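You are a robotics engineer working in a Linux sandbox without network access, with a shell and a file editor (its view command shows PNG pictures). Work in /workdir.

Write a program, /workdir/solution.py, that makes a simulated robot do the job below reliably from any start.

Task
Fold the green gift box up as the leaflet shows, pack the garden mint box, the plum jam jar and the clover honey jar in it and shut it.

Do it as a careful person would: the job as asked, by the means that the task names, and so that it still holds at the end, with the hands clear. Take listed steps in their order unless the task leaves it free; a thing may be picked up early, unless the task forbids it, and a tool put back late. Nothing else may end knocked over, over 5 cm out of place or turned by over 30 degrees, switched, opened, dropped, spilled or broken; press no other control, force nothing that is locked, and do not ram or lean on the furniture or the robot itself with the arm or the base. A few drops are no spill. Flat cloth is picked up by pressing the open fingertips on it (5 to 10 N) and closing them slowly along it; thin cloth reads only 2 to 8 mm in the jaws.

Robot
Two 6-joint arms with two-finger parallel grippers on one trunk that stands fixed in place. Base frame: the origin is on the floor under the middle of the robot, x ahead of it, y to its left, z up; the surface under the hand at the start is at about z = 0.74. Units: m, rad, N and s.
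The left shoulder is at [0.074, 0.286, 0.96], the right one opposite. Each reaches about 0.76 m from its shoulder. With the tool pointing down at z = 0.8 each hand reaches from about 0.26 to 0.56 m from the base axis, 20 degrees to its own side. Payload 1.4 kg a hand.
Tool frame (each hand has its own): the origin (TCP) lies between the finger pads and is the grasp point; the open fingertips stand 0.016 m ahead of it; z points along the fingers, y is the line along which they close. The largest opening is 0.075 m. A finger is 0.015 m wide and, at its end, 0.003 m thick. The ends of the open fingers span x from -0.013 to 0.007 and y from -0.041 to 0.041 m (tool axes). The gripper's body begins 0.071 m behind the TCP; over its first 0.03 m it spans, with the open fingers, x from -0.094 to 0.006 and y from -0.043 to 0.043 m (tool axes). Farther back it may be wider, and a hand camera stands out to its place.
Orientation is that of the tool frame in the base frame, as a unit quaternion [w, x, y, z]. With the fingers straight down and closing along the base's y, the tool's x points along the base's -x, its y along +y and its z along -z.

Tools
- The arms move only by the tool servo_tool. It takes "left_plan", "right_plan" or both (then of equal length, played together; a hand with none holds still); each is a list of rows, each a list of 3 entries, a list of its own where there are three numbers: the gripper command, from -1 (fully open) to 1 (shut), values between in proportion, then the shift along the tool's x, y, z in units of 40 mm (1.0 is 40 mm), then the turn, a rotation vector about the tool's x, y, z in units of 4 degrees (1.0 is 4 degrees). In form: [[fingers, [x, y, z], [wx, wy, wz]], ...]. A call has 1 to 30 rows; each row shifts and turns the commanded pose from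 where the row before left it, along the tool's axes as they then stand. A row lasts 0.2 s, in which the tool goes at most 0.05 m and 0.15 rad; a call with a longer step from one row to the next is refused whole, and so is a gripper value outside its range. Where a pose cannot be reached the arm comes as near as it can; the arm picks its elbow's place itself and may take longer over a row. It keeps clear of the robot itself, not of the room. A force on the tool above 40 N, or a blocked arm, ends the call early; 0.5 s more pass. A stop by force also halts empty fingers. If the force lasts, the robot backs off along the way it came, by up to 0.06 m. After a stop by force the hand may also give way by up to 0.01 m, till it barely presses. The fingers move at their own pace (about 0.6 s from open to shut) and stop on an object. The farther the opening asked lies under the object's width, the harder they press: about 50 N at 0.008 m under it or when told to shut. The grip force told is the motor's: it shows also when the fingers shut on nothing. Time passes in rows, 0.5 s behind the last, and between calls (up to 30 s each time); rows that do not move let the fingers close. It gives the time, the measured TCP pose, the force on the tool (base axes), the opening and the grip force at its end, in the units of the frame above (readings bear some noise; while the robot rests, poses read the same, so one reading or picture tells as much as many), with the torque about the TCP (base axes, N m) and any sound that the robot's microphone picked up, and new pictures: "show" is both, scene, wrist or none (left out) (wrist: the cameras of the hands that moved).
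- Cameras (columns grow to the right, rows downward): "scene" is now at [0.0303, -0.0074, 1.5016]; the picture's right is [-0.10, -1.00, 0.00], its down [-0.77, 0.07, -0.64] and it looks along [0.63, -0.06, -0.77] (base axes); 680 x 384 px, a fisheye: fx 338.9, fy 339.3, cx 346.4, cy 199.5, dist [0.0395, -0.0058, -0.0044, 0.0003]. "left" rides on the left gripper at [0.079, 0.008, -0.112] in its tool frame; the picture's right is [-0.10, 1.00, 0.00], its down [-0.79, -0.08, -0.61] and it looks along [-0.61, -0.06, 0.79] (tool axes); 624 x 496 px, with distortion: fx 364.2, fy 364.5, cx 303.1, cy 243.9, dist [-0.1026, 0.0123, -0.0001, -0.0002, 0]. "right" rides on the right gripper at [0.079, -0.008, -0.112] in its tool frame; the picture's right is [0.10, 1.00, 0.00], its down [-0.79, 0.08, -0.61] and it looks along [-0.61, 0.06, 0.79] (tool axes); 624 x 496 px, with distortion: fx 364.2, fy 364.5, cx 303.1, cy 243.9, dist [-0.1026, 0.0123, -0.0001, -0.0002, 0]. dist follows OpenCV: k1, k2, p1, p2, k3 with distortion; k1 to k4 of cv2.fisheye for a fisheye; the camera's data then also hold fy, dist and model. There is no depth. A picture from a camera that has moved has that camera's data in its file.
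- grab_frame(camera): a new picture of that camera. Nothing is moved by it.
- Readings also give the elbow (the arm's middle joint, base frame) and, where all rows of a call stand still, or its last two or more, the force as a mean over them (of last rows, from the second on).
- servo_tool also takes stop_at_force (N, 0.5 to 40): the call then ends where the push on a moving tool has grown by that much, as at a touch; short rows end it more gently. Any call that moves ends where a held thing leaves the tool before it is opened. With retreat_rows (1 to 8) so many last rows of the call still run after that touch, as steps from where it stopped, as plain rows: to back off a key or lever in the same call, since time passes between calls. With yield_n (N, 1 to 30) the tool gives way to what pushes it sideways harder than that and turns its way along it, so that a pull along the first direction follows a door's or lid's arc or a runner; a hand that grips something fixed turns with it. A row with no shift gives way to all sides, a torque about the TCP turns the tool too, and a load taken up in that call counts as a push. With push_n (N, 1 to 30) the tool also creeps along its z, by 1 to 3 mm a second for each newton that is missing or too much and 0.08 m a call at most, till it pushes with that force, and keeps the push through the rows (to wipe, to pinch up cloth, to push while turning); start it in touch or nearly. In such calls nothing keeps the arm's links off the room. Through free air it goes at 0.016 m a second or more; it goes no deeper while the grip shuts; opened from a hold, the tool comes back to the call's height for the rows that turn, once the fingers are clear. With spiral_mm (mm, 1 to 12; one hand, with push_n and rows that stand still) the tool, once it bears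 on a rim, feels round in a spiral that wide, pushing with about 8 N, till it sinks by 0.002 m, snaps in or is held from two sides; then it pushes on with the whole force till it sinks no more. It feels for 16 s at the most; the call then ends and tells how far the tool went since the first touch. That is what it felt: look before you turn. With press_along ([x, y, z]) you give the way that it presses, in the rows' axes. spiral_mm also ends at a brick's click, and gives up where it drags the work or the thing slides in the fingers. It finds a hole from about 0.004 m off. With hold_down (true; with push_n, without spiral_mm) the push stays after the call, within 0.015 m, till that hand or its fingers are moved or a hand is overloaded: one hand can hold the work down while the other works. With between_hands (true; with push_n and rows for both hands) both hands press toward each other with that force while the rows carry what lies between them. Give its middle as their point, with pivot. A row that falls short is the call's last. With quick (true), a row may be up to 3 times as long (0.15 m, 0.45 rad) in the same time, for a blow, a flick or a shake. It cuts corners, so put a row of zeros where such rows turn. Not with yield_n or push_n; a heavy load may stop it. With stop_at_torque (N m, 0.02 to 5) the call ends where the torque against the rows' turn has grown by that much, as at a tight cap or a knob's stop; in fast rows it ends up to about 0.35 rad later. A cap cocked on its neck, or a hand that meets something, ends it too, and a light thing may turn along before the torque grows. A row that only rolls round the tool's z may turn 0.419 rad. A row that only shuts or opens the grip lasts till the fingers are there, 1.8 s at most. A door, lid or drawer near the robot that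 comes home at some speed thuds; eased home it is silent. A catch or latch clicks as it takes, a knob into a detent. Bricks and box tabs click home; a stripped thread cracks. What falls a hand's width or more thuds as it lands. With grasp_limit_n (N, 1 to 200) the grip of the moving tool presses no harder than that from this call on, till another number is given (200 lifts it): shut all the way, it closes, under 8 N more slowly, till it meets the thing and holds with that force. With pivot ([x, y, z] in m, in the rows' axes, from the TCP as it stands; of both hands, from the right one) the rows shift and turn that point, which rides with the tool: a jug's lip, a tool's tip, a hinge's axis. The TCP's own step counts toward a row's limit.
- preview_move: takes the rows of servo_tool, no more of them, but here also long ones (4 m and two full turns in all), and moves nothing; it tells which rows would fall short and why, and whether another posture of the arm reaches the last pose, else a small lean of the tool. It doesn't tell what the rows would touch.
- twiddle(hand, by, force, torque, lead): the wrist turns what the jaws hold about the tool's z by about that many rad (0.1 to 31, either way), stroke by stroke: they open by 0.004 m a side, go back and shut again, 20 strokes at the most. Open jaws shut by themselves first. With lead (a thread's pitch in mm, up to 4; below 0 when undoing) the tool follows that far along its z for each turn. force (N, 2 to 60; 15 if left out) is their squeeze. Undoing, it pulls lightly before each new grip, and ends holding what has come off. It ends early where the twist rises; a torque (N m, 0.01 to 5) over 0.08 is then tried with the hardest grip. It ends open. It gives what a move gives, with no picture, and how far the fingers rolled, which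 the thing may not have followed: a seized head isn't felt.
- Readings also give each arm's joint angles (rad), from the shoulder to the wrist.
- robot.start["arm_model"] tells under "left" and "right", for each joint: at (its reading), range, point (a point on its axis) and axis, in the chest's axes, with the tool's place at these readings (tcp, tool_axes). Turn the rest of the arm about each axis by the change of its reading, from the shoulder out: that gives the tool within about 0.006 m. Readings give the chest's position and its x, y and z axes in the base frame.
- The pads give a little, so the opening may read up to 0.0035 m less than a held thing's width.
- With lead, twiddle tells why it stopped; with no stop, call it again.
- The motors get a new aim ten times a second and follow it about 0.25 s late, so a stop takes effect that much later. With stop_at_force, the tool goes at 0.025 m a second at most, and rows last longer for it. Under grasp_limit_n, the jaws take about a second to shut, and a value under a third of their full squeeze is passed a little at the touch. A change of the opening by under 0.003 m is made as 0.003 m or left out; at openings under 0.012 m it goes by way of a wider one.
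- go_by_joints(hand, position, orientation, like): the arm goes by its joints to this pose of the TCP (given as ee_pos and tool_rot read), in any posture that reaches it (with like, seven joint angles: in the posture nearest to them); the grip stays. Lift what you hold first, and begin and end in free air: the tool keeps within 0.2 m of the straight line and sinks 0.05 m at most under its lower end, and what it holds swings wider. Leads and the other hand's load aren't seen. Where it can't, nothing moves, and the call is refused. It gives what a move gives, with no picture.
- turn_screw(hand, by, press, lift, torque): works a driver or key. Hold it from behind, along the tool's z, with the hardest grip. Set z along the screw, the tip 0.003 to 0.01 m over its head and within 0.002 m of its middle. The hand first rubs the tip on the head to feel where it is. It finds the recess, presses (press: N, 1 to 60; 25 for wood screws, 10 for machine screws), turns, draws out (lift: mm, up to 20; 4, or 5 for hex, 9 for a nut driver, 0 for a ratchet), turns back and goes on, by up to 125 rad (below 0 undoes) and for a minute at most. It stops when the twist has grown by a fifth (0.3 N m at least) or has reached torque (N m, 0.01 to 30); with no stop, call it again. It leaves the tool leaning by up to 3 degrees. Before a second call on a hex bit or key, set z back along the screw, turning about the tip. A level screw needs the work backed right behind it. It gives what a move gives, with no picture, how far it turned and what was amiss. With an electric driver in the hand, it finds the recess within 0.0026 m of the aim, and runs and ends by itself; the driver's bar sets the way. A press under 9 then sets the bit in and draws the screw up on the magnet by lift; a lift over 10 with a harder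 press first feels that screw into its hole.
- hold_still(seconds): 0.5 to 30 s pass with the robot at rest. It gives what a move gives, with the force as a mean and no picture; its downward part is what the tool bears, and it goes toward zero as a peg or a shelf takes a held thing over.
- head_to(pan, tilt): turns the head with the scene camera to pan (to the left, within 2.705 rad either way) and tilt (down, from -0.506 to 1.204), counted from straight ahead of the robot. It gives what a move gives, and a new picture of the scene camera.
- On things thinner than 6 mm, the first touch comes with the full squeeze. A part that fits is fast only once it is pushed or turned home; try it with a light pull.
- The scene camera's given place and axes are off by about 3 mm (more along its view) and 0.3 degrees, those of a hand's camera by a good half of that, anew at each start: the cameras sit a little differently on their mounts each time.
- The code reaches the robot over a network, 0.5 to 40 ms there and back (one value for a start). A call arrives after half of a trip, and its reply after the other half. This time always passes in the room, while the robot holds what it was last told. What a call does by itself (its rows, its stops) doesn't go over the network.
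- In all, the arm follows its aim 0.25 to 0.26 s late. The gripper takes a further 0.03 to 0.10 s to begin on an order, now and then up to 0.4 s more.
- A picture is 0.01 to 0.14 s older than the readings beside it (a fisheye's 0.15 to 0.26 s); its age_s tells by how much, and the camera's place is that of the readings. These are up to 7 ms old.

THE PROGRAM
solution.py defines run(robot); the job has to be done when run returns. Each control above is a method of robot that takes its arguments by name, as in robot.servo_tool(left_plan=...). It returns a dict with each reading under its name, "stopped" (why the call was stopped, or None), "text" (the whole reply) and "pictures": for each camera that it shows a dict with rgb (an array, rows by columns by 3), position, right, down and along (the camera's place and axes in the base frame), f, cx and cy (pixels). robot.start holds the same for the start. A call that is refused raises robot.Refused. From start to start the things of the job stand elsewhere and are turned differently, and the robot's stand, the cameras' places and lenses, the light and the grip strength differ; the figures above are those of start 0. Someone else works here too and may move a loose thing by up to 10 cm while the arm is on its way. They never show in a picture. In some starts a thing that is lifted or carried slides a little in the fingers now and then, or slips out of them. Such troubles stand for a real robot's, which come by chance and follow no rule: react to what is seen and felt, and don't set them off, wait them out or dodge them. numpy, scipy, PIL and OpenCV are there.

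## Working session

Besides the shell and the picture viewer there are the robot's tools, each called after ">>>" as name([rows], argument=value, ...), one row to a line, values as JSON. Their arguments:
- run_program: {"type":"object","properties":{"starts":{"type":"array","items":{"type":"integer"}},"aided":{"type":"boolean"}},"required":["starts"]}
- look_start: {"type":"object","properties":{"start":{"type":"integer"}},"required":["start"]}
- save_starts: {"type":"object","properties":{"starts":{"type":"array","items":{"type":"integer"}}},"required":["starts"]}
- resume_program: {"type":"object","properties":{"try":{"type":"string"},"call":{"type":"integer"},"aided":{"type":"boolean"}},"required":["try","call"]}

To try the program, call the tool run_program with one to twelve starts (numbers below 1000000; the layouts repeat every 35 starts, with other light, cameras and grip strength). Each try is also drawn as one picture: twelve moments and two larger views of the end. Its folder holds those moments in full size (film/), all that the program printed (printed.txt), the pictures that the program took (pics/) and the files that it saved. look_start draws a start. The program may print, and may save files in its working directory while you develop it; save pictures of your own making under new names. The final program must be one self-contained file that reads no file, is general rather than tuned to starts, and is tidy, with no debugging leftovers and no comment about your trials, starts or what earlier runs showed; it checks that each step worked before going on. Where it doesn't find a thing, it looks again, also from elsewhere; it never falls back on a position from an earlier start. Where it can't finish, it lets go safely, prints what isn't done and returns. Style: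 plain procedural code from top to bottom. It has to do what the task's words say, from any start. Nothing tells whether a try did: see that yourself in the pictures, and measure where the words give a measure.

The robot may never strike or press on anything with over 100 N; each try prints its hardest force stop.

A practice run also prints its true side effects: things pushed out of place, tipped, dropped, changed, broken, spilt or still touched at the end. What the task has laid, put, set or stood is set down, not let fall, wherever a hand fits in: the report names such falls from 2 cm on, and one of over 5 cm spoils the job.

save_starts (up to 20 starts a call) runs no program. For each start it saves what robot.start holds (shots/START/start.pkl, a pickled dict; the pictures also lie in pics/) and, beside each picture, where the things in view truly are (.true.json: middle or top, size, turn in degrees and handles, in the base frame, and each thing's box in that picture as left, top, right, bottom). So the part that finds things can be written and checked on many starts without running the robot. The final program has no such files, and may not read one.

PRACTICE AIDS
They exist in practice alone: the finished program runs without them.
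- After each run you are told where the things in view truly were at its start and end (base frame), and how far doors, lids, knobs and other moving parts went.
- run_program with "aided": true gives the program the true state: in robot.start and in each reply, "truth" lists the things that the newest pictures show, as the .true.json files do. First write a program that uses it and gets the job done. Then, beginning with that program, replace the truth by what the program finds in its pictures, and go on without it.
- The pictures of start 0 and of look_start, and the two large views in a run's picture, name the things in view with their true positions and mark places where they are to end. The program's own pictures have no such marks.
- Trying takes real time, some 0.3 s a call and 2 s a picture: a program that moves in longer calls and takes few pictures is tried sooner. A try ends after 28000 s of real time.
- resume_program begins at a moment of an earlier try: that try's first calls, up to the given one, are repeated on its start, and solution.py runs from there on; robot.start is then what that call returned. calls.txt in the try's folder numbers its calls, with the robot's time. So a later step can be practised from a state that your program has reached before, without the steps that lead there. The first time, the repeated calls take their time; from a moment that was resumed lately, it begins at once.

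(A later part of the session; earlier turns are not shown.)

```bash
cd /workdir/dev && wc -l *.py | tail -60 && cat mk && cat arm.py
```

```text
   270 arm.py
   234 arm0.py
    71 ba.py
   114 base.py
    82 blank0.py
    22 blank1.py
    23 cam.py
    93 chk.py
    13 cm.py
    90 dbg.py
    35 dr.py
    28 f2.py
    44 feas.py
     9 fl.py
   400 fold.py
    24 fr.py
     4 fr2.py
    17 fr3.py
    73 geo.py
   125 items.py
    25 kin.py
    26 lay.py
     9 lg.py
     9 lg2.py
   118 lid.py
    20 main.py
   133 motion.py
    18 pin.py
    21 pin2.py
   228 see.py
    20 sh.py
    14 st.py
     1 stages.py
     4 sub.py
    25 t1.py
    23 t10.py
    16 t2.py
    11 t3.py
    13 t4.py
    16 t5.py
    12 t6.py
     9 t7.py
    20 t8.py
     7 t9.py
   211 table.py
    18 tabs.py
    11 tq.py
    13 tv.py
    12 v1.py
    39 v2.py
    35 v3.py
    36 v4.py
    31 vis.py
    31 vis0.py
  3006 total
#!/usr/bin/env python3
# mk LASTSTAGE [MARK RUN...]
import sys,os,glob,pickle,re
os.chdir('/workdir/dev')
src=''.join(open(f).read() for f in ['arm.py','vis.py','see.py','table.py','fold.py','items.py','lid.py','dbg.py','stages.py'] if os.path.exists(f))
src+='\nLAST=%r\n'%sys.argv[1]
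if len(sys.argv)>2:
    R={}
    for pat in sys.argv[3:]:
      for run in sorted(glob.glob('/workdir/runs/'+pat+'*')):
        m=re.findall(r'MARK %s (\d+)'%sys.argv[2],open(run+'/out.txt').read())
        if not m: continue
        n=int(m[-1])+int(open(run+'/calls.txt').read().strip().split('\n')[-1].split()[0])-pickle.load(open(run+'/log.pkl','rb'))[-1][0]
        R[sys.argv[2],run]=pickle.load(open(run+'/marks.pkl','rb'))[sys.argv[2]]
        print('resume',os.path.basename(run),n)
    src+='\nRESUME=%r\n'%R
open('/workdir/solution.py','w').write(src); compile(src,'s','exec')
import re
import numpy as np
import cv2
from scipy.spatial.transform import Rotation

# ---------------------------------------------------------------- geometry

def turn(axis, degrees):
    return Rotation.from_rotvec(np.radians(degrees) * np.array(axis, float)).as_matrix()
def from_vector(v):
    return cv2.Rodrigues(np.asarray(v, float))[0]
def to_vector(R):
    return Rotation.from_matrix(R).as_rotvec()
def rx(a):
    return np.array([[1, 0, 0], [0, np.cos(a), -np.sin(a)], [0, np.sin(a), np.cos(a)]])
def ry(a):
    return np.array([[np.cos(a), 0, np.sin(a)], [0, 1, 0], [-np.sin(a), 0, np.cos(a)]])
def rz(a):
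    return np.array([[np.cos(a), -np.sin(a), 0], [np.sin(a), np.cos(a), 0], [0, 0, 1]])
def cos(degrees):
    return np.cos(np.radians(degrees))
def sin(degrees):
    return np.sin(np.radians(degrees))
def vec(*v):
    return np.array(v, float)

# ---------------------------------------------------------------- arms
SIDE = {'left': 1, 'right': -1}
Q_LOW = vec(-2.58, -1.535, 0.035, -1.535, -1.535, -2.059)
Q_HIGH = vec(2.58, 2.059, 3.054, 1.535, 1.535, 2.059)
STIFFNESS = vec(80, 80, 80, 20, 10, 10)
FLANGE = vec(0.044, 0, 0.1663)
TIP = vec(0, 0, 0.016)
HULL = np.array([(x, y * s, z) for x, y, z in ((7, 41, 0), (-94, 43, -76), (95, 18, -120), (95, 18, -150), (-74, 20, -215), (-14, 20, -215)) for s in (1, -1)]) / 1000
TABLE = 0.74
UP, NONE = vec(0, 0, 1), vec(0, 0, 0)
S = {}

def shoulder(h):
    return vec(0.06, 0.3 * SIDE[h], 0.96)
def frames(h, q):
    R = rz(q[0])
    points, axes = [shoulder(h)], [R[:, 2]]
    p = points[0] + R @ [0.02, 0, 0]
    for j, link in ((1, [0, 0, 0.264]), (2, [-0.06, 0, 0.245]), (3, [0, 0, 0.074])):
        points.append(p); axes.append(R[:, 1])
        R = R @ ry(q[j]); p = p + R @ link
    points += [p, p]
    axes.append(R[:, 0]); R = R @ rx(q[4]); axes.append(R[:, 2])
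    return np.array(points), np.array(axes), R @ rz(q[5])
def fk(h, q):
    points, _, R = frames(h, q)
    return points[5] + R @ FLANGE, R
def ik(h, p, R):
    w = p - R @ FLANGE - shoulder(h)
    q1 = np.arctan2(w[1], w[0])
    M = rz(-q1) @ R
    phi = np.arctan2(M[0, 2], M[2, 2]) % (2 * np.pi)
    r, z = np.hypot(w[0], w[1]) - 0.02 - 0.074 * np.sin(phi), w[2] - 0.074 * np.cos(phi)
    a, b = 0.264, np.hypot(0.06, 0.245)
    c = (r * r + z * z - a * a - b * b) / (2 * a * b)
    e = np.arccos(np.clip(c, -1, 1))
    q2 = np.arctan2(r, z) - np.arctan2(b * np.sin(e), a + b * np.cos(e))
    q3 = e + np.arctan2(0.06, 0.245)
    q = vec(q1, q2, q3, phi - q2 - q3, np.arcsin(np.clip(-M[1, 2], -1, 1)), np.arctan2(M[1, 0], M[1, 1]))
    return q, min(np.min(q - Q_LOW), np.min(Q_HIGH - q), (1 - c) * 3)
def gravity(h, q):
    P, A, R = frames(h, q)
    centres = np.array([(P[1] + P[2]) / 2, (P[2] + P[3]) / 2, (P[3] + P[5]) / 2, P[5], P[5] + R @ [0.005, 0, 0.09]])
    weights = vec(1.47, 0.98, 0.47, 0.4, 0.55) * 9.81
    torque = np.zeros(6)
    for j in range(1, 6):
        d = weights[j - 1:] @ (centres[j - 1:] - P[j])
        torque[j] = d[0] * A[j, 1] - d[1] * A[j, 0]
    return torque
def joint_error(h, q):
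    offset, sag, play = KNOWN[SLOT[h]][12:].reshape(3, 6)
    g = gravity(h, q)
    return offset + sag * g + play * np.tanh(g / 0.1)
def true_pose(h, q):
    shift, twist = KNOWN[SLOT[h]][6:12].reshape(2, 3)
    p, R = fk(h, q + joint_error(h, q))
    Q = from_vector(twist)
    return Q @ (p - shoulder(h)) + shoulder(h) + shift, Q @ R
def reading_for(h, p, R):
    shift, twist = KNOWN[SLOT[h]][6:12].reshape(2, 3)
    Q = from_vector(twist)
    q, margin = ik(h, Q.T @ (p - shoulder(h) - shift) + shoulder(h), Q.T @ R)
    q = q - joint_error(h, q)
    return q, min(margin + 0.03, np.min(q - Q_LOW), np.min(Q_HIGH - q))
def friction(h, q):
    g = gravity(h, q)[1]
    return vec(0.55, 0.6 + 0.18 * abs(g), 1.39, 0.43, 0.19, 0.16) / STIFFNESS, vec(0, -0.04 * g, -0.19, 0, 0, 0) / STIFFNESS
def read(reply):
    for h in SIDE:
        a, s = reply[h + '_joint angles'], -SIDE[h]
        S[h]['q'] = vec(s * a[0], a[1], a[3], a[4], s * (a[5] - np.pi / 2), s * a[6])
        S[h]['force'] = vec(*reply.get(h + '_mean force', reply[h + '_wrist_force']))
        S[h]['width'] = reply[h + '_width'] * 1000
        S[h]['grip'] = reply[h + '_gripper_force']
    S['clicks'] += sum(line.count('click') for line in reply['text'].split('\n') if line.startswith('heard'))
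    return reply
def check(condition, trouble):
    if not condition:
        raise RuntimeError(trouble)

# ---------------------------------------------------------------- poses in the box's frame (mm)
def box_frame():
    return vec(KNOWN[0], KNOWN[1], TABLE), rz(KNOWN[2])
def world(p):
    origin, Q = box_frame()
    return origin + np.asarray(p, float) @ Q.T / 1000
def local(p):
    origin, Q = box_frame()
    return (np.asarray(p) - origin) @ Q * 1000
def hand(camera, toward=0, lean=0):
    """fingers down, the camera toward one azimuth, then leaned over toward another"""
    return turn([-sin(toward), cos(toward), 0], lean) @ rz(np.radians(camera)) @ np.diag([1.0, -1, -1])
def pose(p, R, width=None, force=(0, 0, 0)):
    Q = box_frame()[1]
    return world(p), Q @ R, width, Q @ vec(*force)
def tip(h):
    p, R = true_pose(h, S[h]['q'])
    return p + R @ TIP, R
def target(h, p, R):
    q, margin = reading_for(h, p - R @ TIP, R)
    check(margin > -0.08, "a place is out of the %s arm's reach" % h)
    return np.clip(q, Q_LOW, Q_HIGH)
def easiest(h, choices):
    """of several lists of poses, the one that keeps the arm farthest from its limits and from the trunk"""
    def ease(p, R, *_):
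        return min(reading_for(h, p - R @ TIP, R)[1], 0.1 + 4 * (np.min(p[0] + HULL @ R[0]) - 0.195), 0.1 + 4 * (p[0] - 0.24), 0.16)
    return max(choices, key=lambda keys: min(ease(*key) for key in keys))

def as_plan(h, rows):
    poses = [fk(h, q) for q in [S[h]['command'], *(q for q, _ in rows)]]
    return [[float(np.clip(1 - width / 37.5, -1, 1)), (R.T @ (p2 - p) / 0.04).tolist(), (to_vector(R.T @ R2) / np.radians(4)).tolist()]
            for (p, R), (p2, R2), (_, width) in zip(poses, poses[1:], rows)]
def clear_of_trunk(h, rows):
    """shifts the rows that would meet the robot's own body a little outward"""
    for _ in range(6):
        poses = [fk(h, q) for q, _ in rows]
        if min(np.min(p[0] + HULL @ R[0]) for p, R in poses[:30]) > 0.235:
            break
        text = S['robot'].preview_move(**{h + '_plan': as_plan(h, rows[:30])})['text']
        if "robot's body" not in text:
            break
        short = [int(number) - 1 for number in re.search(r'short: rows? ([\d, ]+)', text).group(1).split(',')]
        shifted = [S[h]['command']] + [ik(h, p + [0.005 * (i in short), 0, 0], R)[0] for i, (p, R) in enumerate(poses)]
        rows = [row for a, b, (_, width) in zip(shifted, shifted[1:], rows) for row in steps(h, a, b, width)]
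    return rows
def send(plans, **options):
    """plays the rows (joint command and opening) of one hand or both"""
    plans = {h: clear_of_trunk(h, rows) for h, rows in plans.items()}
    n = max(len(rows) for rows in plans.values())
    plans = {h: rows + rows[-1:] * (n - len(rows)) for h, rows in plans.items()}
    last = {h: (S[h]['command'], S[h]['opening']) for h in SIDE}
    reply = read(S['robot'].servo_tool(**{h + '_plan': as_plan(h, rows[:30]) for h, rows in plans.items()}, **options))
    for h, rows in plans.items():
        S[h]['command'], S[h]['opening'] = rows[:30][-1]
    if reply['stopped'] or 'out of reach' in reply['text']:
        for h in SIDE:
            S[h]['command'] = S[h]['q']
        check('left the tool' in str(reply['stopped']), 'a move was cut short')
        done = min(n - 1, int(re.search(r'row (\d+)', reply['stopped']).group(1)))
        rest = {h: plans[h][done:] if h in plans else [last[h]] for h in SIDE}
        send({h: steps(h, S[h]['q'], *rest[h][0]) + rest[h][1:] for h in SIDE})
    elif n > 30:
        send({h: rows[30:] for h, rows in plans.items()}, **options)
def steps(h, q0, q1, width, pace=1):
    """rows that take the command from q0 to q1, none longer than a row may be"""
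    n = 1
    while True:
        qs = [q0 + (q1 - q0) * i / n for i in range(n + 1)]
        ps = [fk(h, q) for q in qs]
        over = max(max(np.linalg.norm(a[0] - b[0]) / 0.047, np.linalg.norm(to_vector(a[1].T @ b[1])) / 0.143) for a, b in zip(ps, ps[1:])) / pace
        if over <= 1:
            return [(q, width) for q in qs[1:]]
        n = int(np.ceil(n * over))
def command_for(h, point, force):
    """the joint command that holds the present target against friction and gives this push"""
    arm = S[h]
    P, A, R = frames(h, arm['target'])
    point = point + R @ arm.get('contact', np.zeros(3))
    dead, bias = friction(h, arm['target'])
    lead = arm['way'] * dead + bias + arm['trim']
    return np.clip(arm['target'] + lead + np.cross(A, point - P) @ force / STIFFNESS, Q_LOW, Q_HIGH)
def row_counts(h, keys, speed):
    counts = []
    for a, b in zip([S[h]['aim'], *keys], keys):
        turned = np.linalg.norm(to_vector(a[1].T @ b[1]))
        counts.append(int(np.ceil(max(1, np.linalg.norm(b[0] - a[0]) * 5000 / speed, turned / min(0.11, speed / 800), np.linalg.norm(b[3] - a[3]) / 5))))
    return counts
def plan(h, keys, counts, speed):
    arm = S[h]
    p0, R0, w0, F0 = arm['aim']
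    command, at, rows = arm['command'], arm['q'].copy(), []
    for (p, R, w, F), n in zip(keys, counts):
        w = w0 if w is None else w
        v = to_vector(R0.T @ R)
        for t in np.arange(1, n + 1) / n:
            point, force = p0 + (p - p0) * t, F0 + (F - F0) * t
            q = target(h, point, R0 @ from_vector(v * t))
            if force.any():
                arm['way'], at = np.tanh((q - arm['target']) / 0.004), q
                arm['trim'] = arm['trim'] * 0.8
            elif np.abs(q - arm['target']).max() > 1e-4:
                moves = np.abs(q - at) > 0.002
                way = np.where(moves, np.sign(q - at), arm['way'])
                arm['trim'] = np.where(way == arm['way'], arm['trim'] * 0.9, 0)
                arm['way'], at = way, np.where(moves, q, at)
            arm['target'] = q
            new = command_for(h, point, force)
            rows += steps(h, command, new, w if w == 0 else w0 + (w - w0) * t, 1 if speed > 30 else 0.3)
            command = new
        p0, R0, w0, F0 = p, R, w, F
    arm['aim'] = p0, R0, w0, F0
    return rows
def move(h, keys, speed=120, rest=1, **options):
    rows = plan(h, keys, row_counts(h, keys, speed), speed)
    send({h: rows + rows[-1:] * rest}, **options)
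def move_both(left, right, speed=120, rest=1, **options):
    """both hands move, and pass their poses together"""
    counts = np.maximum(row_counts('left', left, speed), row_counts('right', right, speed))
    plans = {'left': plan('left', left, counts, speed), 'right': plan('right', right, counts, speed)}
    send({h: rows + rows[-1:] * rest for h, rows in plans.items()}, **options)
def travel(h, key):
    arm = S[h]
    p, R, w, F = key
    w = arm['opening'] if w is None else w
    q = target(h, p, R)
    arm.update(aim=(p, R, w, F), target=q, way=np.sign(q - arm['q']), trim=np.zeros(6))
    rows = steps(h, arm['command'], command_for(h, p, F), w)
    send({h: rows + rows[-1:]})
def settle(h, within=1.5, tries=3):
    arm = S[h]
    for _ in range(tries):
        if np.linalg.norm(tip(h)[0] - arm['aim'][0]) * 1000 < within or np.linalg.norm(arm['force']) > 20:
            return
        error = arm['target'] - arm['q']
        way = np.where(np.abs(error) > 0.0015, np.sign(error), arm['way'])
        arm['trim'] = np.clip(np.where(way * arm['way'] > 0, arm['trim'] + error, 0), -0.06, 0.06)
        arm['way'] = way
        rows = steps(h, arm['command'], command_for(h, arm['aim'][0], arm['aim'][3]), arm['opening'])
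        send({h: rows + rows[-1:]})
def bear(h, newtons):
    """a hand that is in touch presses down till its reading shows that force; gives the push that it took"""
    p, R, w, F = S[h]['aim']
    for _ in range(4):
        missing = newtons - S[h]['force'][2]
        if abs(missing) < 2.5:
            break
        F = F - [0, 0, np.clip(missing, -12, 14)]
        move(h, [(p, R, w, F)], speed=30, rest=2)
    return -F[2]
def ease_off(h):
    """the hand stays where it is and stops pushing"""
    S[h].update(aim=(*tip(h), S[h]['opening'], NONE), target=S[h]['q'], way=np.zeros(6), trim=np.zeros(6), contact=NONE)
    move(h, [S[h]['aim']], rest=2)
    return S[h]['aim'][:2]
def wait(seconds):
    read(S['robot'].hold_still(seconds=seconds))
def begin(robot):
    S.update(robot=robot, left={}, right={}, bent=set(), locked=set(), clicks=0)
    read(robot.start)
    for h in SIDE:
        picture, (w, *xyz) = robot.start['pictures'][h], robot.start[h + '_tool_rot']
        R = Rotation.from_quat([*xyz, w]).as_matrix()
        S[h]['eye'] = R.T @ (picture['position'] - vec(*robot.start[h + '_ee_pos'])), R.T @ np.c_[picture['right'], picture['down'], picture['along']]
        S[h].update(command=S[h]['q'], target=S[h]['q'], opening=75, way=np.zeros(6), trim=np.zeros(6), aim=(*tip(h), 75, np.zeros(3)))
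```

```bash
cd /workdir/dev && cat fold.py
```

```text
# ---------------------------------------------------------------- holding and carrying
def other(h):
    return 'left' if h == 'right' else 'right'
def own(h, R):
    """an orientation meant for the right side of the box, as the hand h needs it on its own side"""
    return R if h == 'right' else np.diag([-1, 1, 1]) @ R @ np.diag([1, -1, 1])
def across(h, v):
    return vec(*v) * [-SIDE[h], 1, 1]
def sided(h, p, R, width, force=NONE):
    return pose(across(h, p), own(h, R), width, across(h, force))
def finger(h, p, R, width, which, force=NONE):
    """like sided, but p is the straight edge of one fingertip, the one on the side 'which'"""
    return sided(h, vec(*p) - R @ [7, np.sign(R[:, 1] @ which) * width / 2, 0], R, width, force)
def stand_by(h, width=0):
    travel(h, sided(h, (215, 15, 135), hand(-25, -25, 15), width))
def withdraw(h):
    """eases off, lets go, and backs the hand out along its fingers"""
    p, R = ease_off(h)
    width = min(75, S[h]['width'] + 20) if S[h]['width'] > 1 else 0
    move(h, [(p, R, width, NONE)], rest=3, grasp_limit_n=200)
    back = p - R[:, 2] * 0.06
    for place in (p + UP * 0.005 - R[:, 2] * 0.03, back, back + UP * np.clip(TABLE + 0.14 - back[2], 0, 0.1)):
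        if reading_for(h, place - R @ TIP, R)[1] > 0 and np.min(place[0] + HULL @ R[0]) > 0.19:
            move(h, [(place, R, width, NONE)], speed=70)
def persist(step, *arguments, hands=SIDE):
    """does a step; after a mishap these hands back off, the box is measured afresh, and the step is begun anew"""
    for tries_left in (2, 1, 0):
        try:
            return step(*arguments)
        except RuntimeError as trouble:
            if not tries_left:
                raise
            print('Trying again, as', trouble)
            for h in SIDE:
                if h not in hands:
                    move(h, [S[h]['aim']])
            for h in hands:
                withdraw(h)
                if S['bent']:
                    stand_by(h, 40)
                else:
                    park(h)
            look(*hands, anew=True)
def hold_base(p, R, newtons):
    """the right hand's shut fingertips hold the base down"""
    travel('right', pose(vec(*p, 100) - R[:, 2] * [40, 40, 0], R, 0))
    look('right')
    move('right', [pose((*p, 16), R)])
    settle('right', 2.5)
    move('right', [pose((*p, 3), R, 0, -3 * UP)], speed=30)
    bear('right', newtons)
def let_go(h, width=30, height=0.09):
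    p, R, w, F = S[h]['aim']
    move(h, [(p, R, w, NONE)], rest=0)
    if width:
        move(h, [(p, R, width, NONE)], rest=2, grasp_limit_n=200)
    move(h, [(p + UP * 0.03, R, width, NONE), (p + UP * height - R[:, 2] * [0.04, 0.04, 0], R, width, NONE)])
def carry(h, goal):
    """slides the box, which this hand grips by a wall, to that place on the table"""
    for _ in range(3):
        look()
        way = goal - KNOWN[:3]
        if np.abs(way / [0.007, 0.012, 0.05]).max() < 1:
            return
        (_, _, w, F), (p, R), origin = S[h]['aim'], tip(h), box_frame()[0]
        p[2] = S[h]['aim'][0][2]
        keys = [(origin + [*way[:2] * t, 0.004] + rz(way[2] * t) @ (p - origin), rz(way[2] * t) @ R, w, NONE) for t in np.linspace(0, 1, 5)]
        move(h, keys, speed=60)
        settle(h, 3, 2)
        move(h, [(keys[-1][0] - UP * 0.004, keys[-1][1], w, F)], speed=60)
        KNOWN[:3] = goal
    look()
    check(np.abs((goal - KNOWN[:3]) / [0.02, 0.03, 0.15]).max() < 1, 'the box does not follow the hand')

# ---------------------------------------------------------------- bending the creases of the flat blank
def springs_back_to(most):
    return 0.66 * most - 12
def pinch(name, at, camera, tilt, wanted):
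    """one fingertip holds the card down at a crease while the other lifts the panel by its edge, till it stays that far up"""
    h, (_, _, out, outline) = 'left', PANELS[name]
    o = vec(cos(out), sin(out), 0)
    length = np.max((np.array(outline) - at) @ o[:2])
    start = length + 12
    def key(R, d, degrees, z=3, gap=start, width=start, press=0):
        T = turn([-o[1], o[0], 0], -degrees)
        return pose(vec(*at, z) - o * d + T @ (o * gap / 2 + UP * 7 * max(0, -R[2, 0])), T @ R, width, -UP * press)
    above = easiest(h, [[key(hand(camera, camera, lean), 5, a, z) for a, z in ((-3, 70), (-3, 3), (tilt, 3))] for lean in (0, 8, 16, 24, 32)])[0]
    R, likely = turn([-o[1], o[0], 0], -3) @ box_frame()[1].T @ above[1], angle(name)
    travel(h, above)
    for _ in range(5):
        look(h, expect={name: likely})
        raised = max(0, angle(name))
        if raised > wanted:
            return
        move(h, [key(R, 5, -3, 45), key(R, 5, -3, 14)])
        settle(h)
        move(h, [key(R, 5, -3, press=4)], speed=30)
        press = bear(h, 21)
        d = start / 2 - (local(tip(h)[0]) - vec(*at, 0)) @ o
        move(h, [key(R, d, -3, gap=length * cos(raised) + d, width=0, press=press)], rest=5, grasp_limit_n=14)
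        gap = S[h]['width'] + 2
        if gap > 0.7 * length:
            move(h, [key(R, d, a, gap=gap - 2 * sin(a), width=0, press=press) for a in np.linspace(2, tilt, 10)], speed=60, rest=2, grasp_limit_n=9)
            move(h, [key(R, d, a, gap=gap, width=0, press=press) for a in np.linspace(tilt, tilt * 0.6, 4)], speed=80, rest=0)
            move(h, [key(R, d, tilt * 0.6, press=press / 2)], rest=2, grasp_limit_n=200)
            move(h, [key(R, d, tilt * 0.4, 15), key(R, d, 0, 20), key(R, d, 0, 80)])
            likely = springs_back_to(raised + tilt)
        else:
            move(h, [key(R, d, -3, 6), key(R, d, 0, 80)], grasp_limit_n=200)
    raise RuntimeError('the %s does not stay bent' % name)
def fold_back_ear(side):
    """the left hand raises a back ear, takes it by its faces and bends it over till it stays upright"""
    h, name, most = 'left', side + ' back ear', 148
    pinch(name, across(side, (94.9, 86, 0))[:2], -90, 58, 32)
    def key(degrees, r, width, press=0):
        R = turn([0, -SIDE[side], 0], 90 - degrees) @ hand(-90, -90, 41)
        return pose(across(side, (94.9 + r * cos(degrees), 97, 1.5 + r * sin(degrees))), R, width, -UP * press)
    for _ in range(3):
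        first = np.clip(angle(name) + 10, 50, 90)
        travel(h, key(first + 8, 100, 40))
        move(h, [key(first, 65, 40)])
        settle(h)
        move(h, [key(first, 28, 30)], speed=60)
        move(h, [key(first, 28, 0)], rest=5, grasp_limit_n=30)
        move(h, [key(a, 28, 0, 7) for a in np.linspace(first + 4, most, 8)], speed=90)
        wait(5)
        move(h, [key(a, 28, 0, 5) for a in (120, 92)])
        move(h, [key(90, 30, 30)], rest=2, grasp_limit_n=200)
        move(h, [key(90, 110, 50)])
        look(h, expect={name: 86})
        if angle(name) > 79:
            return
        most = min(162, most + 8)
    check(angle(name) > 72, 'the %s does not stay up' % name)
def bend_flaps():
    stand_by('left', 72)
    for name, at, tilt, wanted in (('right inner', (168.2, 0), 55, 13), ('left inner', (-168.2, 0), 55, 13), ('left wing', (-87.1, 190), 52, 11)):
        persist(pinch, name, at, -90, tilt, wanted, hands=['left'])
def fold_back_ears():
    for side in ('right', 'left'):
        persist(fold_back_ear, side, hands=['left'])
    stand_by('left', 75)

# ---------------------------------------------------------------- front wall and front ears
def behind(wall, x, degrees, r):
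    """a point on the outer face of the front (-1) or back (+1) wall"""
    return vec(x, wall * (59 + r * cos(degrees) + 1.5 * sin(degrees)), 1.5 + r * sin(degrees) - 1.5 * cos(degrees))
def spring(wall, degrees, r):
    """the push that the crease of that wall takes"""
    return vec(0, -wall * sin(degrees), cos(degrees)) * (100 + 1.6 * degrees) / r
def on_front(degrees, push=1, shift=NONE):
    """the left hand astride the front wall: its outer finger rides on the wall's edge, and later pushes on its face"""
    r, width, lean, below, more = (np.interp(degrees, (21, 35, 50, 65, 85, 100, 120, 135, 156), values) for values in (
        (62.6, 62.6, 62.6, 62.6, 62.6, 54, 54, 54, 54), (75, 75, 75, 75, 60, 45, 40, 32, 24), (4, 6, 9, 13, 17, 22, 26, 28, 28),
        (17, 17, 16, 14, 10, 0, 0, 0, 0), (0, 0, 0, 0, 0, 1, 1, 1.3, 1.7)))
    force = spring(-1, degrees, 54) * more if more else vec(0, 3.7, 1.3 * (degrees > 30))
    return finger('left', behind(-1, -14, degrees, r) - UP * below + shift, turn([1, 0, 0], lean) @ hand(0, 0, 43), width, [0, -1, 0], force * push)
def brace(x, y):
    """the holding right hand adds this push along the table"""
    p, R, w, F = S['right']['aim']
    move('right', [(p, R, w, box_frame()[1] @ vec(x, y, F[2]))], rest=0)
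def raise_front():
    h, most = 'left', 156
    pinch('front', (-35, -59), 180, 50, 29)
    stand_by('left', 75)
    stand_by('right')
    hold_base((79, 32), hand(-12, -12, 37), 27)
    for _ in range(3):
        first = angle('front')
        travel(h, on_front(first, 0, (0, -7, 80)))
        look(h)
        move(h, [on_front(first, 0, (0, -7, 0))])
        settle(h)
        brace(0, -3)
        move(h, [on_front(a) for a in (first, 35, 50, 65, 85) if a >= first], speed=50)
        move(h, [on_front(a) for a in (100, 120, 135, most)], speed=70)
        settle(h, 2, 3)
        wait(10)
        brace(0, 0)
        move(h, [on_front(120, 0, (0, -3, 0)), on_front(100, 0, (0, -5, 0)), on_front(85, 0, (0, -12, 0)), on_front(85, 0, (0, -12, 60))])
        look(h, expect={'front': 89, 'left front ear': -28, 'right front ear': -28})
        if not 72 < angle('front') < 85:
            break
        most = min(164, most + 5)
    check(angle('front') > 81, 'the front wall does not stay up')
    let_go('right', 0)
    stand_by('right')
def grip_front(h):
    def key(r, width, press=0):
        return sided(h, behind(-1, 58, angle('front'), r) + [0, 1.5, 0], turn([1, 0, 0], 90 - angle('front')) @ hand(0, 0, 32), width, -UP * press)
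    travel(h, key(115, 40))
    look(h)
    move(h, [key(38, 36)])
    settle(h)
    move(h, [key(38, 0)], rest=5, grasp_limit_n=25)
    check(1 < S[h]['width'] < 8, 'the front wall is not in the %s hand' % h)
    move(h, [key(38, 0, 14)])
def fold_front_ear(h):
    """shut fingertips sweep the ear in, while the other hand holds the front wall"""
    name, most = h + ' front ear', 142
    grip_front(other(h))
    carry(other(h), workplace(-60 if h == 'right' else -68))
    def key(degrees, r=42, push=1, gap=0, lift=0):
        along, normal = vec(cos(degrees), sin(degrees), 0), vec(sin(degrees), -cos(degrees), 0)
        p = turn([1, 0, 0], 5) @ (vec(94.9, 0, 24 + lift) + along * r + normal * (6 + gap)) + [0, -59, 1.5]
        return sided(h, p, hand(-12, -8, 36), 0, -normal * 100 / r * push)
    for _ in range(3):
        first = angle(name)
        travel(h, key(first, 45, 0, 24, 70))
        move(h, [key(first, 42, 0, 20)], rest=0)
        move(h, [key(a) for a in np.linspace(first, most, 11)], speed=70)
        settle(h, 2.5, 2)
        wait(4)
        move(h, [key(a, push=0) for a in (105, 85, 65)] + [key(55, 50, 0, 25, 25), key(40, 50, 0, 25, 80)])
        look(h, expect={name: 82})
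        if angle(name) > 77:
            break
        most = min(156, most + 9)
    check(angle(name) > 70, 'the %s does not stay in' % name)
    stand_by(h, 40)
    if h == 'left':
        carry('right', workplace(-50))
    let_go(other(h))
    stand_by(other(h))
def fold_front():
    persist(raise_front)
def fold_front_ears():
    for h in ('right', 'left'):
        persist(fold_front_ear, h)

# ---------------------------------------------------------------- back wall and side walls
def on_lid(degrees, x, width, dip=0, above=0, push=0, press=0, pitch=None):
    """the left hand at the lid's side, its lower finger at the outer face of the lid or its wing"""
    pitch = np.interp(degrees, (20, 37, 50, 65, 77), (-20, 2, 11, 19, 22)) if pitch is None else pitch
    R = turn([1, 0, 0], degrees - 90) @ turn(UP, -dip) @ hand(0, 0, 90 - pitch)
    inward = vec(0, -sin(degrees), cos(degrees))
    p = behind(1, x, degrees, 121) + inward * (above + 1.5 * (width == 0))
    return finger('left', p, R, width, -inward, spring(1, degrees, 121) * push - UP * press)
def on_wing_root(degrees, width=0, push=1):
    dip = np.interp(degrees, (0, 24, 50, 77), (28, 25, 14, 6))
    return on_lid(degrees, 102, width, dip, 15 * np.tan(np.radians(dip)), push)
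def grip_wing():
    """the left hand's lower finger goes under the raised wing, and the jaws take it"""
    h = 'left'
    look(h, expect={'left wing': angle('left wing')})
    back, dip = max(0, angle('back')), np.clip(angle('left wing') + 6, 28, 42)
    def low(x, above, press=0):
        return on_lid(back, x, 40, dip, above, press=press)
    move(h, [low(165, 9)])
    settle(h, 2.5)
    move(h, [low(160, 3, 3), low(125, 3, 2)], speed=40, rest=0)
    move(h, [low(102, 7)], speed=40)
    settle(h, 3)
    move(h, [low(102, 8)[:2] + (8, NONE), on_wing_root(back + 1, push=0)], speed=60, rest=4, grasp_limit_n=30)
    return S[h]['width'] > 1
def raise_back():
    """the left hand lifts the lid by its wing, which brings the back wall up, and takes hold of the lid"""
    h = 'left'
    hold_base((-5, 30), hand(0, -30, 36), 16)
    for _ in range(3):
        travel(h, on_lid(max(0, angle('back')), 175, 40, 28, 80))
        if grip_wing():
            first = angle('back')
            move(h, [on_wing_root(max(a, first), push=push) for a, push in ((4, 2), (14, 2), (22, 1))], speed=70)
            settle(h, 3)
            move(h, [on_wing_root(max(a, first)) for a in (22, 30, 37, 50, 65, 77, 90)], speed=60, grasp_limit_n=8)
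            settle(h, 3)
            move(h, [on_wing_root(77, push=0.5)], speed=60)
            look(expect={'back': 77, 'left wing': 6})
            move(h, [on_wing_root(77, 22, 0.5)], rest=2)
            move(h, [on_lid(77, 74, 22, 3, push=0.5)], speed=50)
            settle(h, 3)
            move(h, [on_lid(77, 74, 0, push=0.5)], rest=5, grasp_limit_n=30)
            look(expect={'back': 77, 'lid': 0, 'left wing': 3})
            if S[h]['width'] > 1 and angle('back') > 65:
                move(h, [on_lid(77, 74, 0, press=4)])
                let_go('right', 0, 0.11)
                stand_by('right')
                return
        release_lid()
        look(h, expect={'back': 25, 'left wing': 25})
    raise RuntimeError('the back wall does not come up')
def on_inner(outer, inner, r):
    """a point on the outside of the right inner wall, and the direction into it"""
    top = max(0, min(inner / 2, inner - 22))
    R, t = folded({'right outer': outer, 'right top': top, 'right inner': inner - top})['right inner']
    return R @ [168.2 + r, 20, 0] + t, R[:, 2]
def at_side(h, p, lean, width, force=NONE, pitch=30):
    return finger(h, p, turn([0, 1, 0], lean) @ hand(-90, -90, pitch), width, [-1, 0, 0], force)
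def side_angles(h, outer, top, inner):
    return {h + ' outer': outer, h + ' top': top, h + ' inner': inner}
def roll_side(h):
    """one stroke raises the outer wall and rolls the inner wall over the ears"""
    def push(outer, inner, lean, width, pitch, gap=0):
        p, n = on_inner(outer, inner, 43)
        return at_side(h, p - (3 + gap) * n, lean, width, NONE if gap else 3.3 * n if outer < 90 else (-1, 0, -3.3), pitch)
    outer, inner = angle(h + ' outer'), angle(h + ' top') + angle(h + ' inner')
    stations = [(30, 70, 32, 20, 38), (50, 72, 32, 72, 46), (72, 76, 30, 72, 48), (90, 86, 24, 60, 48)]
    if outer < 12:
        edge = on_inner(0, inner, 60.3)[0]
        travel(h, at_side(h, edge + [14, 0, 70], 32, 0))
        look(h)
        move(h, [at_side(h, (*edge[:2] + [14, 0], 7), 32, 0)])
        settle(h)
        keys = [at_side(h, np.maximum(on_inner(o, max(i, inner), 60.3)[0] + [2, 0, -18], 7), 32, 0, (-4, 0, 0)) for o, i in ((0, 0), (1, 40), (4, 55), (14, 66))]
    else:
        first = (outer, inner, 32, np.interp(outer, (30, 50), (20, 72)), 46)
        travel(h, push(*first, gap=70))
        look(h)
        move(h, [push(*first, gap=10)])
        settle(h)
        keys, stations = [push(*first)], [(o, max(i, inner), *more) for o, i, *more in stations if o > min(outer, 89)]
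    if h == 'left':
        brace(-4, 0)
    move(h, keys, speed=50)
    move(h, [push(*station) for station in stations], speed=50, grasp_limit_n=15)
    look(expect=side_angles(h, 88, 10, 80))
    if h == 'left':
        brace(0, 0)
    else:
        move('left', [on_lid(101, 74, 0, press=4)], speed=60)
        settle('left')
        look(expect={'back': 88, 'lid': 10})
    move(h, [push(90, 110, 14, 54, 48), push(90, 130, 6, 42, 49), push(90, 150, 0, 30, 50)], speed=50, grasp_limit_n=15)
    believe({h + ' front ear': 90, h + ' back ear': 90, **side_angles(h, 90, 20, 130)})
    check(np.linalg.norm(tip(h)[0] - S[h]['aim'][0]) < 0.016, 'the %s inner wall does not go down' % h)
def latch_side(h):
    """the palm presses the double wall down while the jaws line its tabs up with the slots, till they click"""
    def clamp(width, press, z=16, rest=3, grip=200):
        move(h, [at_side(h, (95 - width / 2, 20, z), 0, width, -UP * press, 50)], speed=40, rest=rest, grasp_limit_n=grip)
    look()
    S[h]['contact'], S['clicks'] = vec(0.007, 0, -0.083), 0
    clamp(0, 0, 34, 5)
    check(5 < S[h]['width'] < 14, 'the %s wall is not between the jaws' % h)
    clamp(34, 0, 34, 1)
    clamp(34, 6)
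    light = bear(h, 9)
    for _ in range(4):
        check(local(tip(h)[0])[2] < 36, 'the hand does not sit down on the %s wall' % h)
        clamp(34, light)
        hard = bear(h, 30)
        clamp(34, hard, rest=15)
        clamp(34, light - 3, rest=1)
        clamp(0, light - 3, rest=5)
        clamp(0, hard - 6, rest=2)
        hard = bear(h, 30)
        for width, grip, rest in ((0, 12, 2), (0, 5, 12), (16, 30, 8)):
            clamp(width, hard, rest=rest, grip=grip)
        if S['clicks'] > 1:
            break
    move(h, [at_side(h, (84, 20, 28), 0, 24, pitch=50)], speed=30, rest=2, grasp_limit_n=200)
    S[h]['contact'] = NONE
    move(h, [at_side(h, (80, 0, 90), 0, 30, pitch=40), at_side(h, (175, -12, 105), 0, 30, pitch=35)])
    check(S['clicks'], 'the %s tabs have not clicked' % h)
    believe(side_angles(h, 90, 90, 90))
    S['locked'] |= {h + ' ' + part for part in ('outer', 'top', 'inner', 'front ear', 'back ear')}
    S['bent'] -= S['locked']
def fold_side(h):
    roll_side(h)
    latch_side(h)
def grip_side(h, y=-12, pitch=30, press=12):
    travel(h, at_side(h, (75, y - 20, 110), 0, 40, pitch=pitch))
    look(h)
    move(h, [at_side(h, (76, y, 32), 0, 38, pitch=pitch)])
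    settle(h)
    move(h, [at_side(h, (95, y, 32), 0, 0, pitch=pitch)], rest=5, grasp_limit_n=30)
    check(5 < S[h]['width'] < 15, 'the %s wall is not in the hand' % h)
    move(h, [at_side(h, (95, y, 32), 0, 0, -press * UP, pitch)])
def release_side(h):
    move(h, [(*S[h]['aim'][:3], NONE)], rest=0)
    move(h, [(*S[h]['aim'][:2], 30, NONE)], rest=2, grasp_limit_n=200)
    move(h, [pose(local(S[h]['aim'][0]) + across(h, shift), box_frame()[1].T @ S[h]['aim'][1], 30) for shift in ((0, -12, 45), (90, -25, 75))])
def release_lid():
    move('left', [(*S['left']['aim'][:2], 50, NONE)], rest=3, grasp_limit_n=200)
    degrees = angle('back')
    move('left', [on_lid(degrees + 6, 165, 50, 28 * cos(degrees), pitch=np.interp(degrees, (0, 80), (-20, 52)))])
    stand_by('left')
def fold_back_and_right():
    if np.abs((workplace(-50) - KNOWN[:3]) / [0.02, 0.03, 0.15]).max() > 1:
        grip_front('right')
        carry('right', workplace(-50))
        let_go('right')
    raise_back()
    persist(fold_side, 'right', hands=['right'])
    stand_by('right', 40)
    release_lid()
    look('left', expect={'back': 88, 'lid': 0, 'left wing': 8})
def fold_left():
    grip_side('right', press=20)
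    carry('right', vec(0.41, 0.17, np.radians(-88)))
    if angle('left top') < 90:
        persist(fold_side, 'left', hands=['left'])
        stand_by('left')
    carry('right', vec(0.4, 0.12, np.radians(-82)))
    release_side('right')
def fold_right_side():
    persist(fold_back_and_right)
def fold_left_side():
    persist(fold_left)
```

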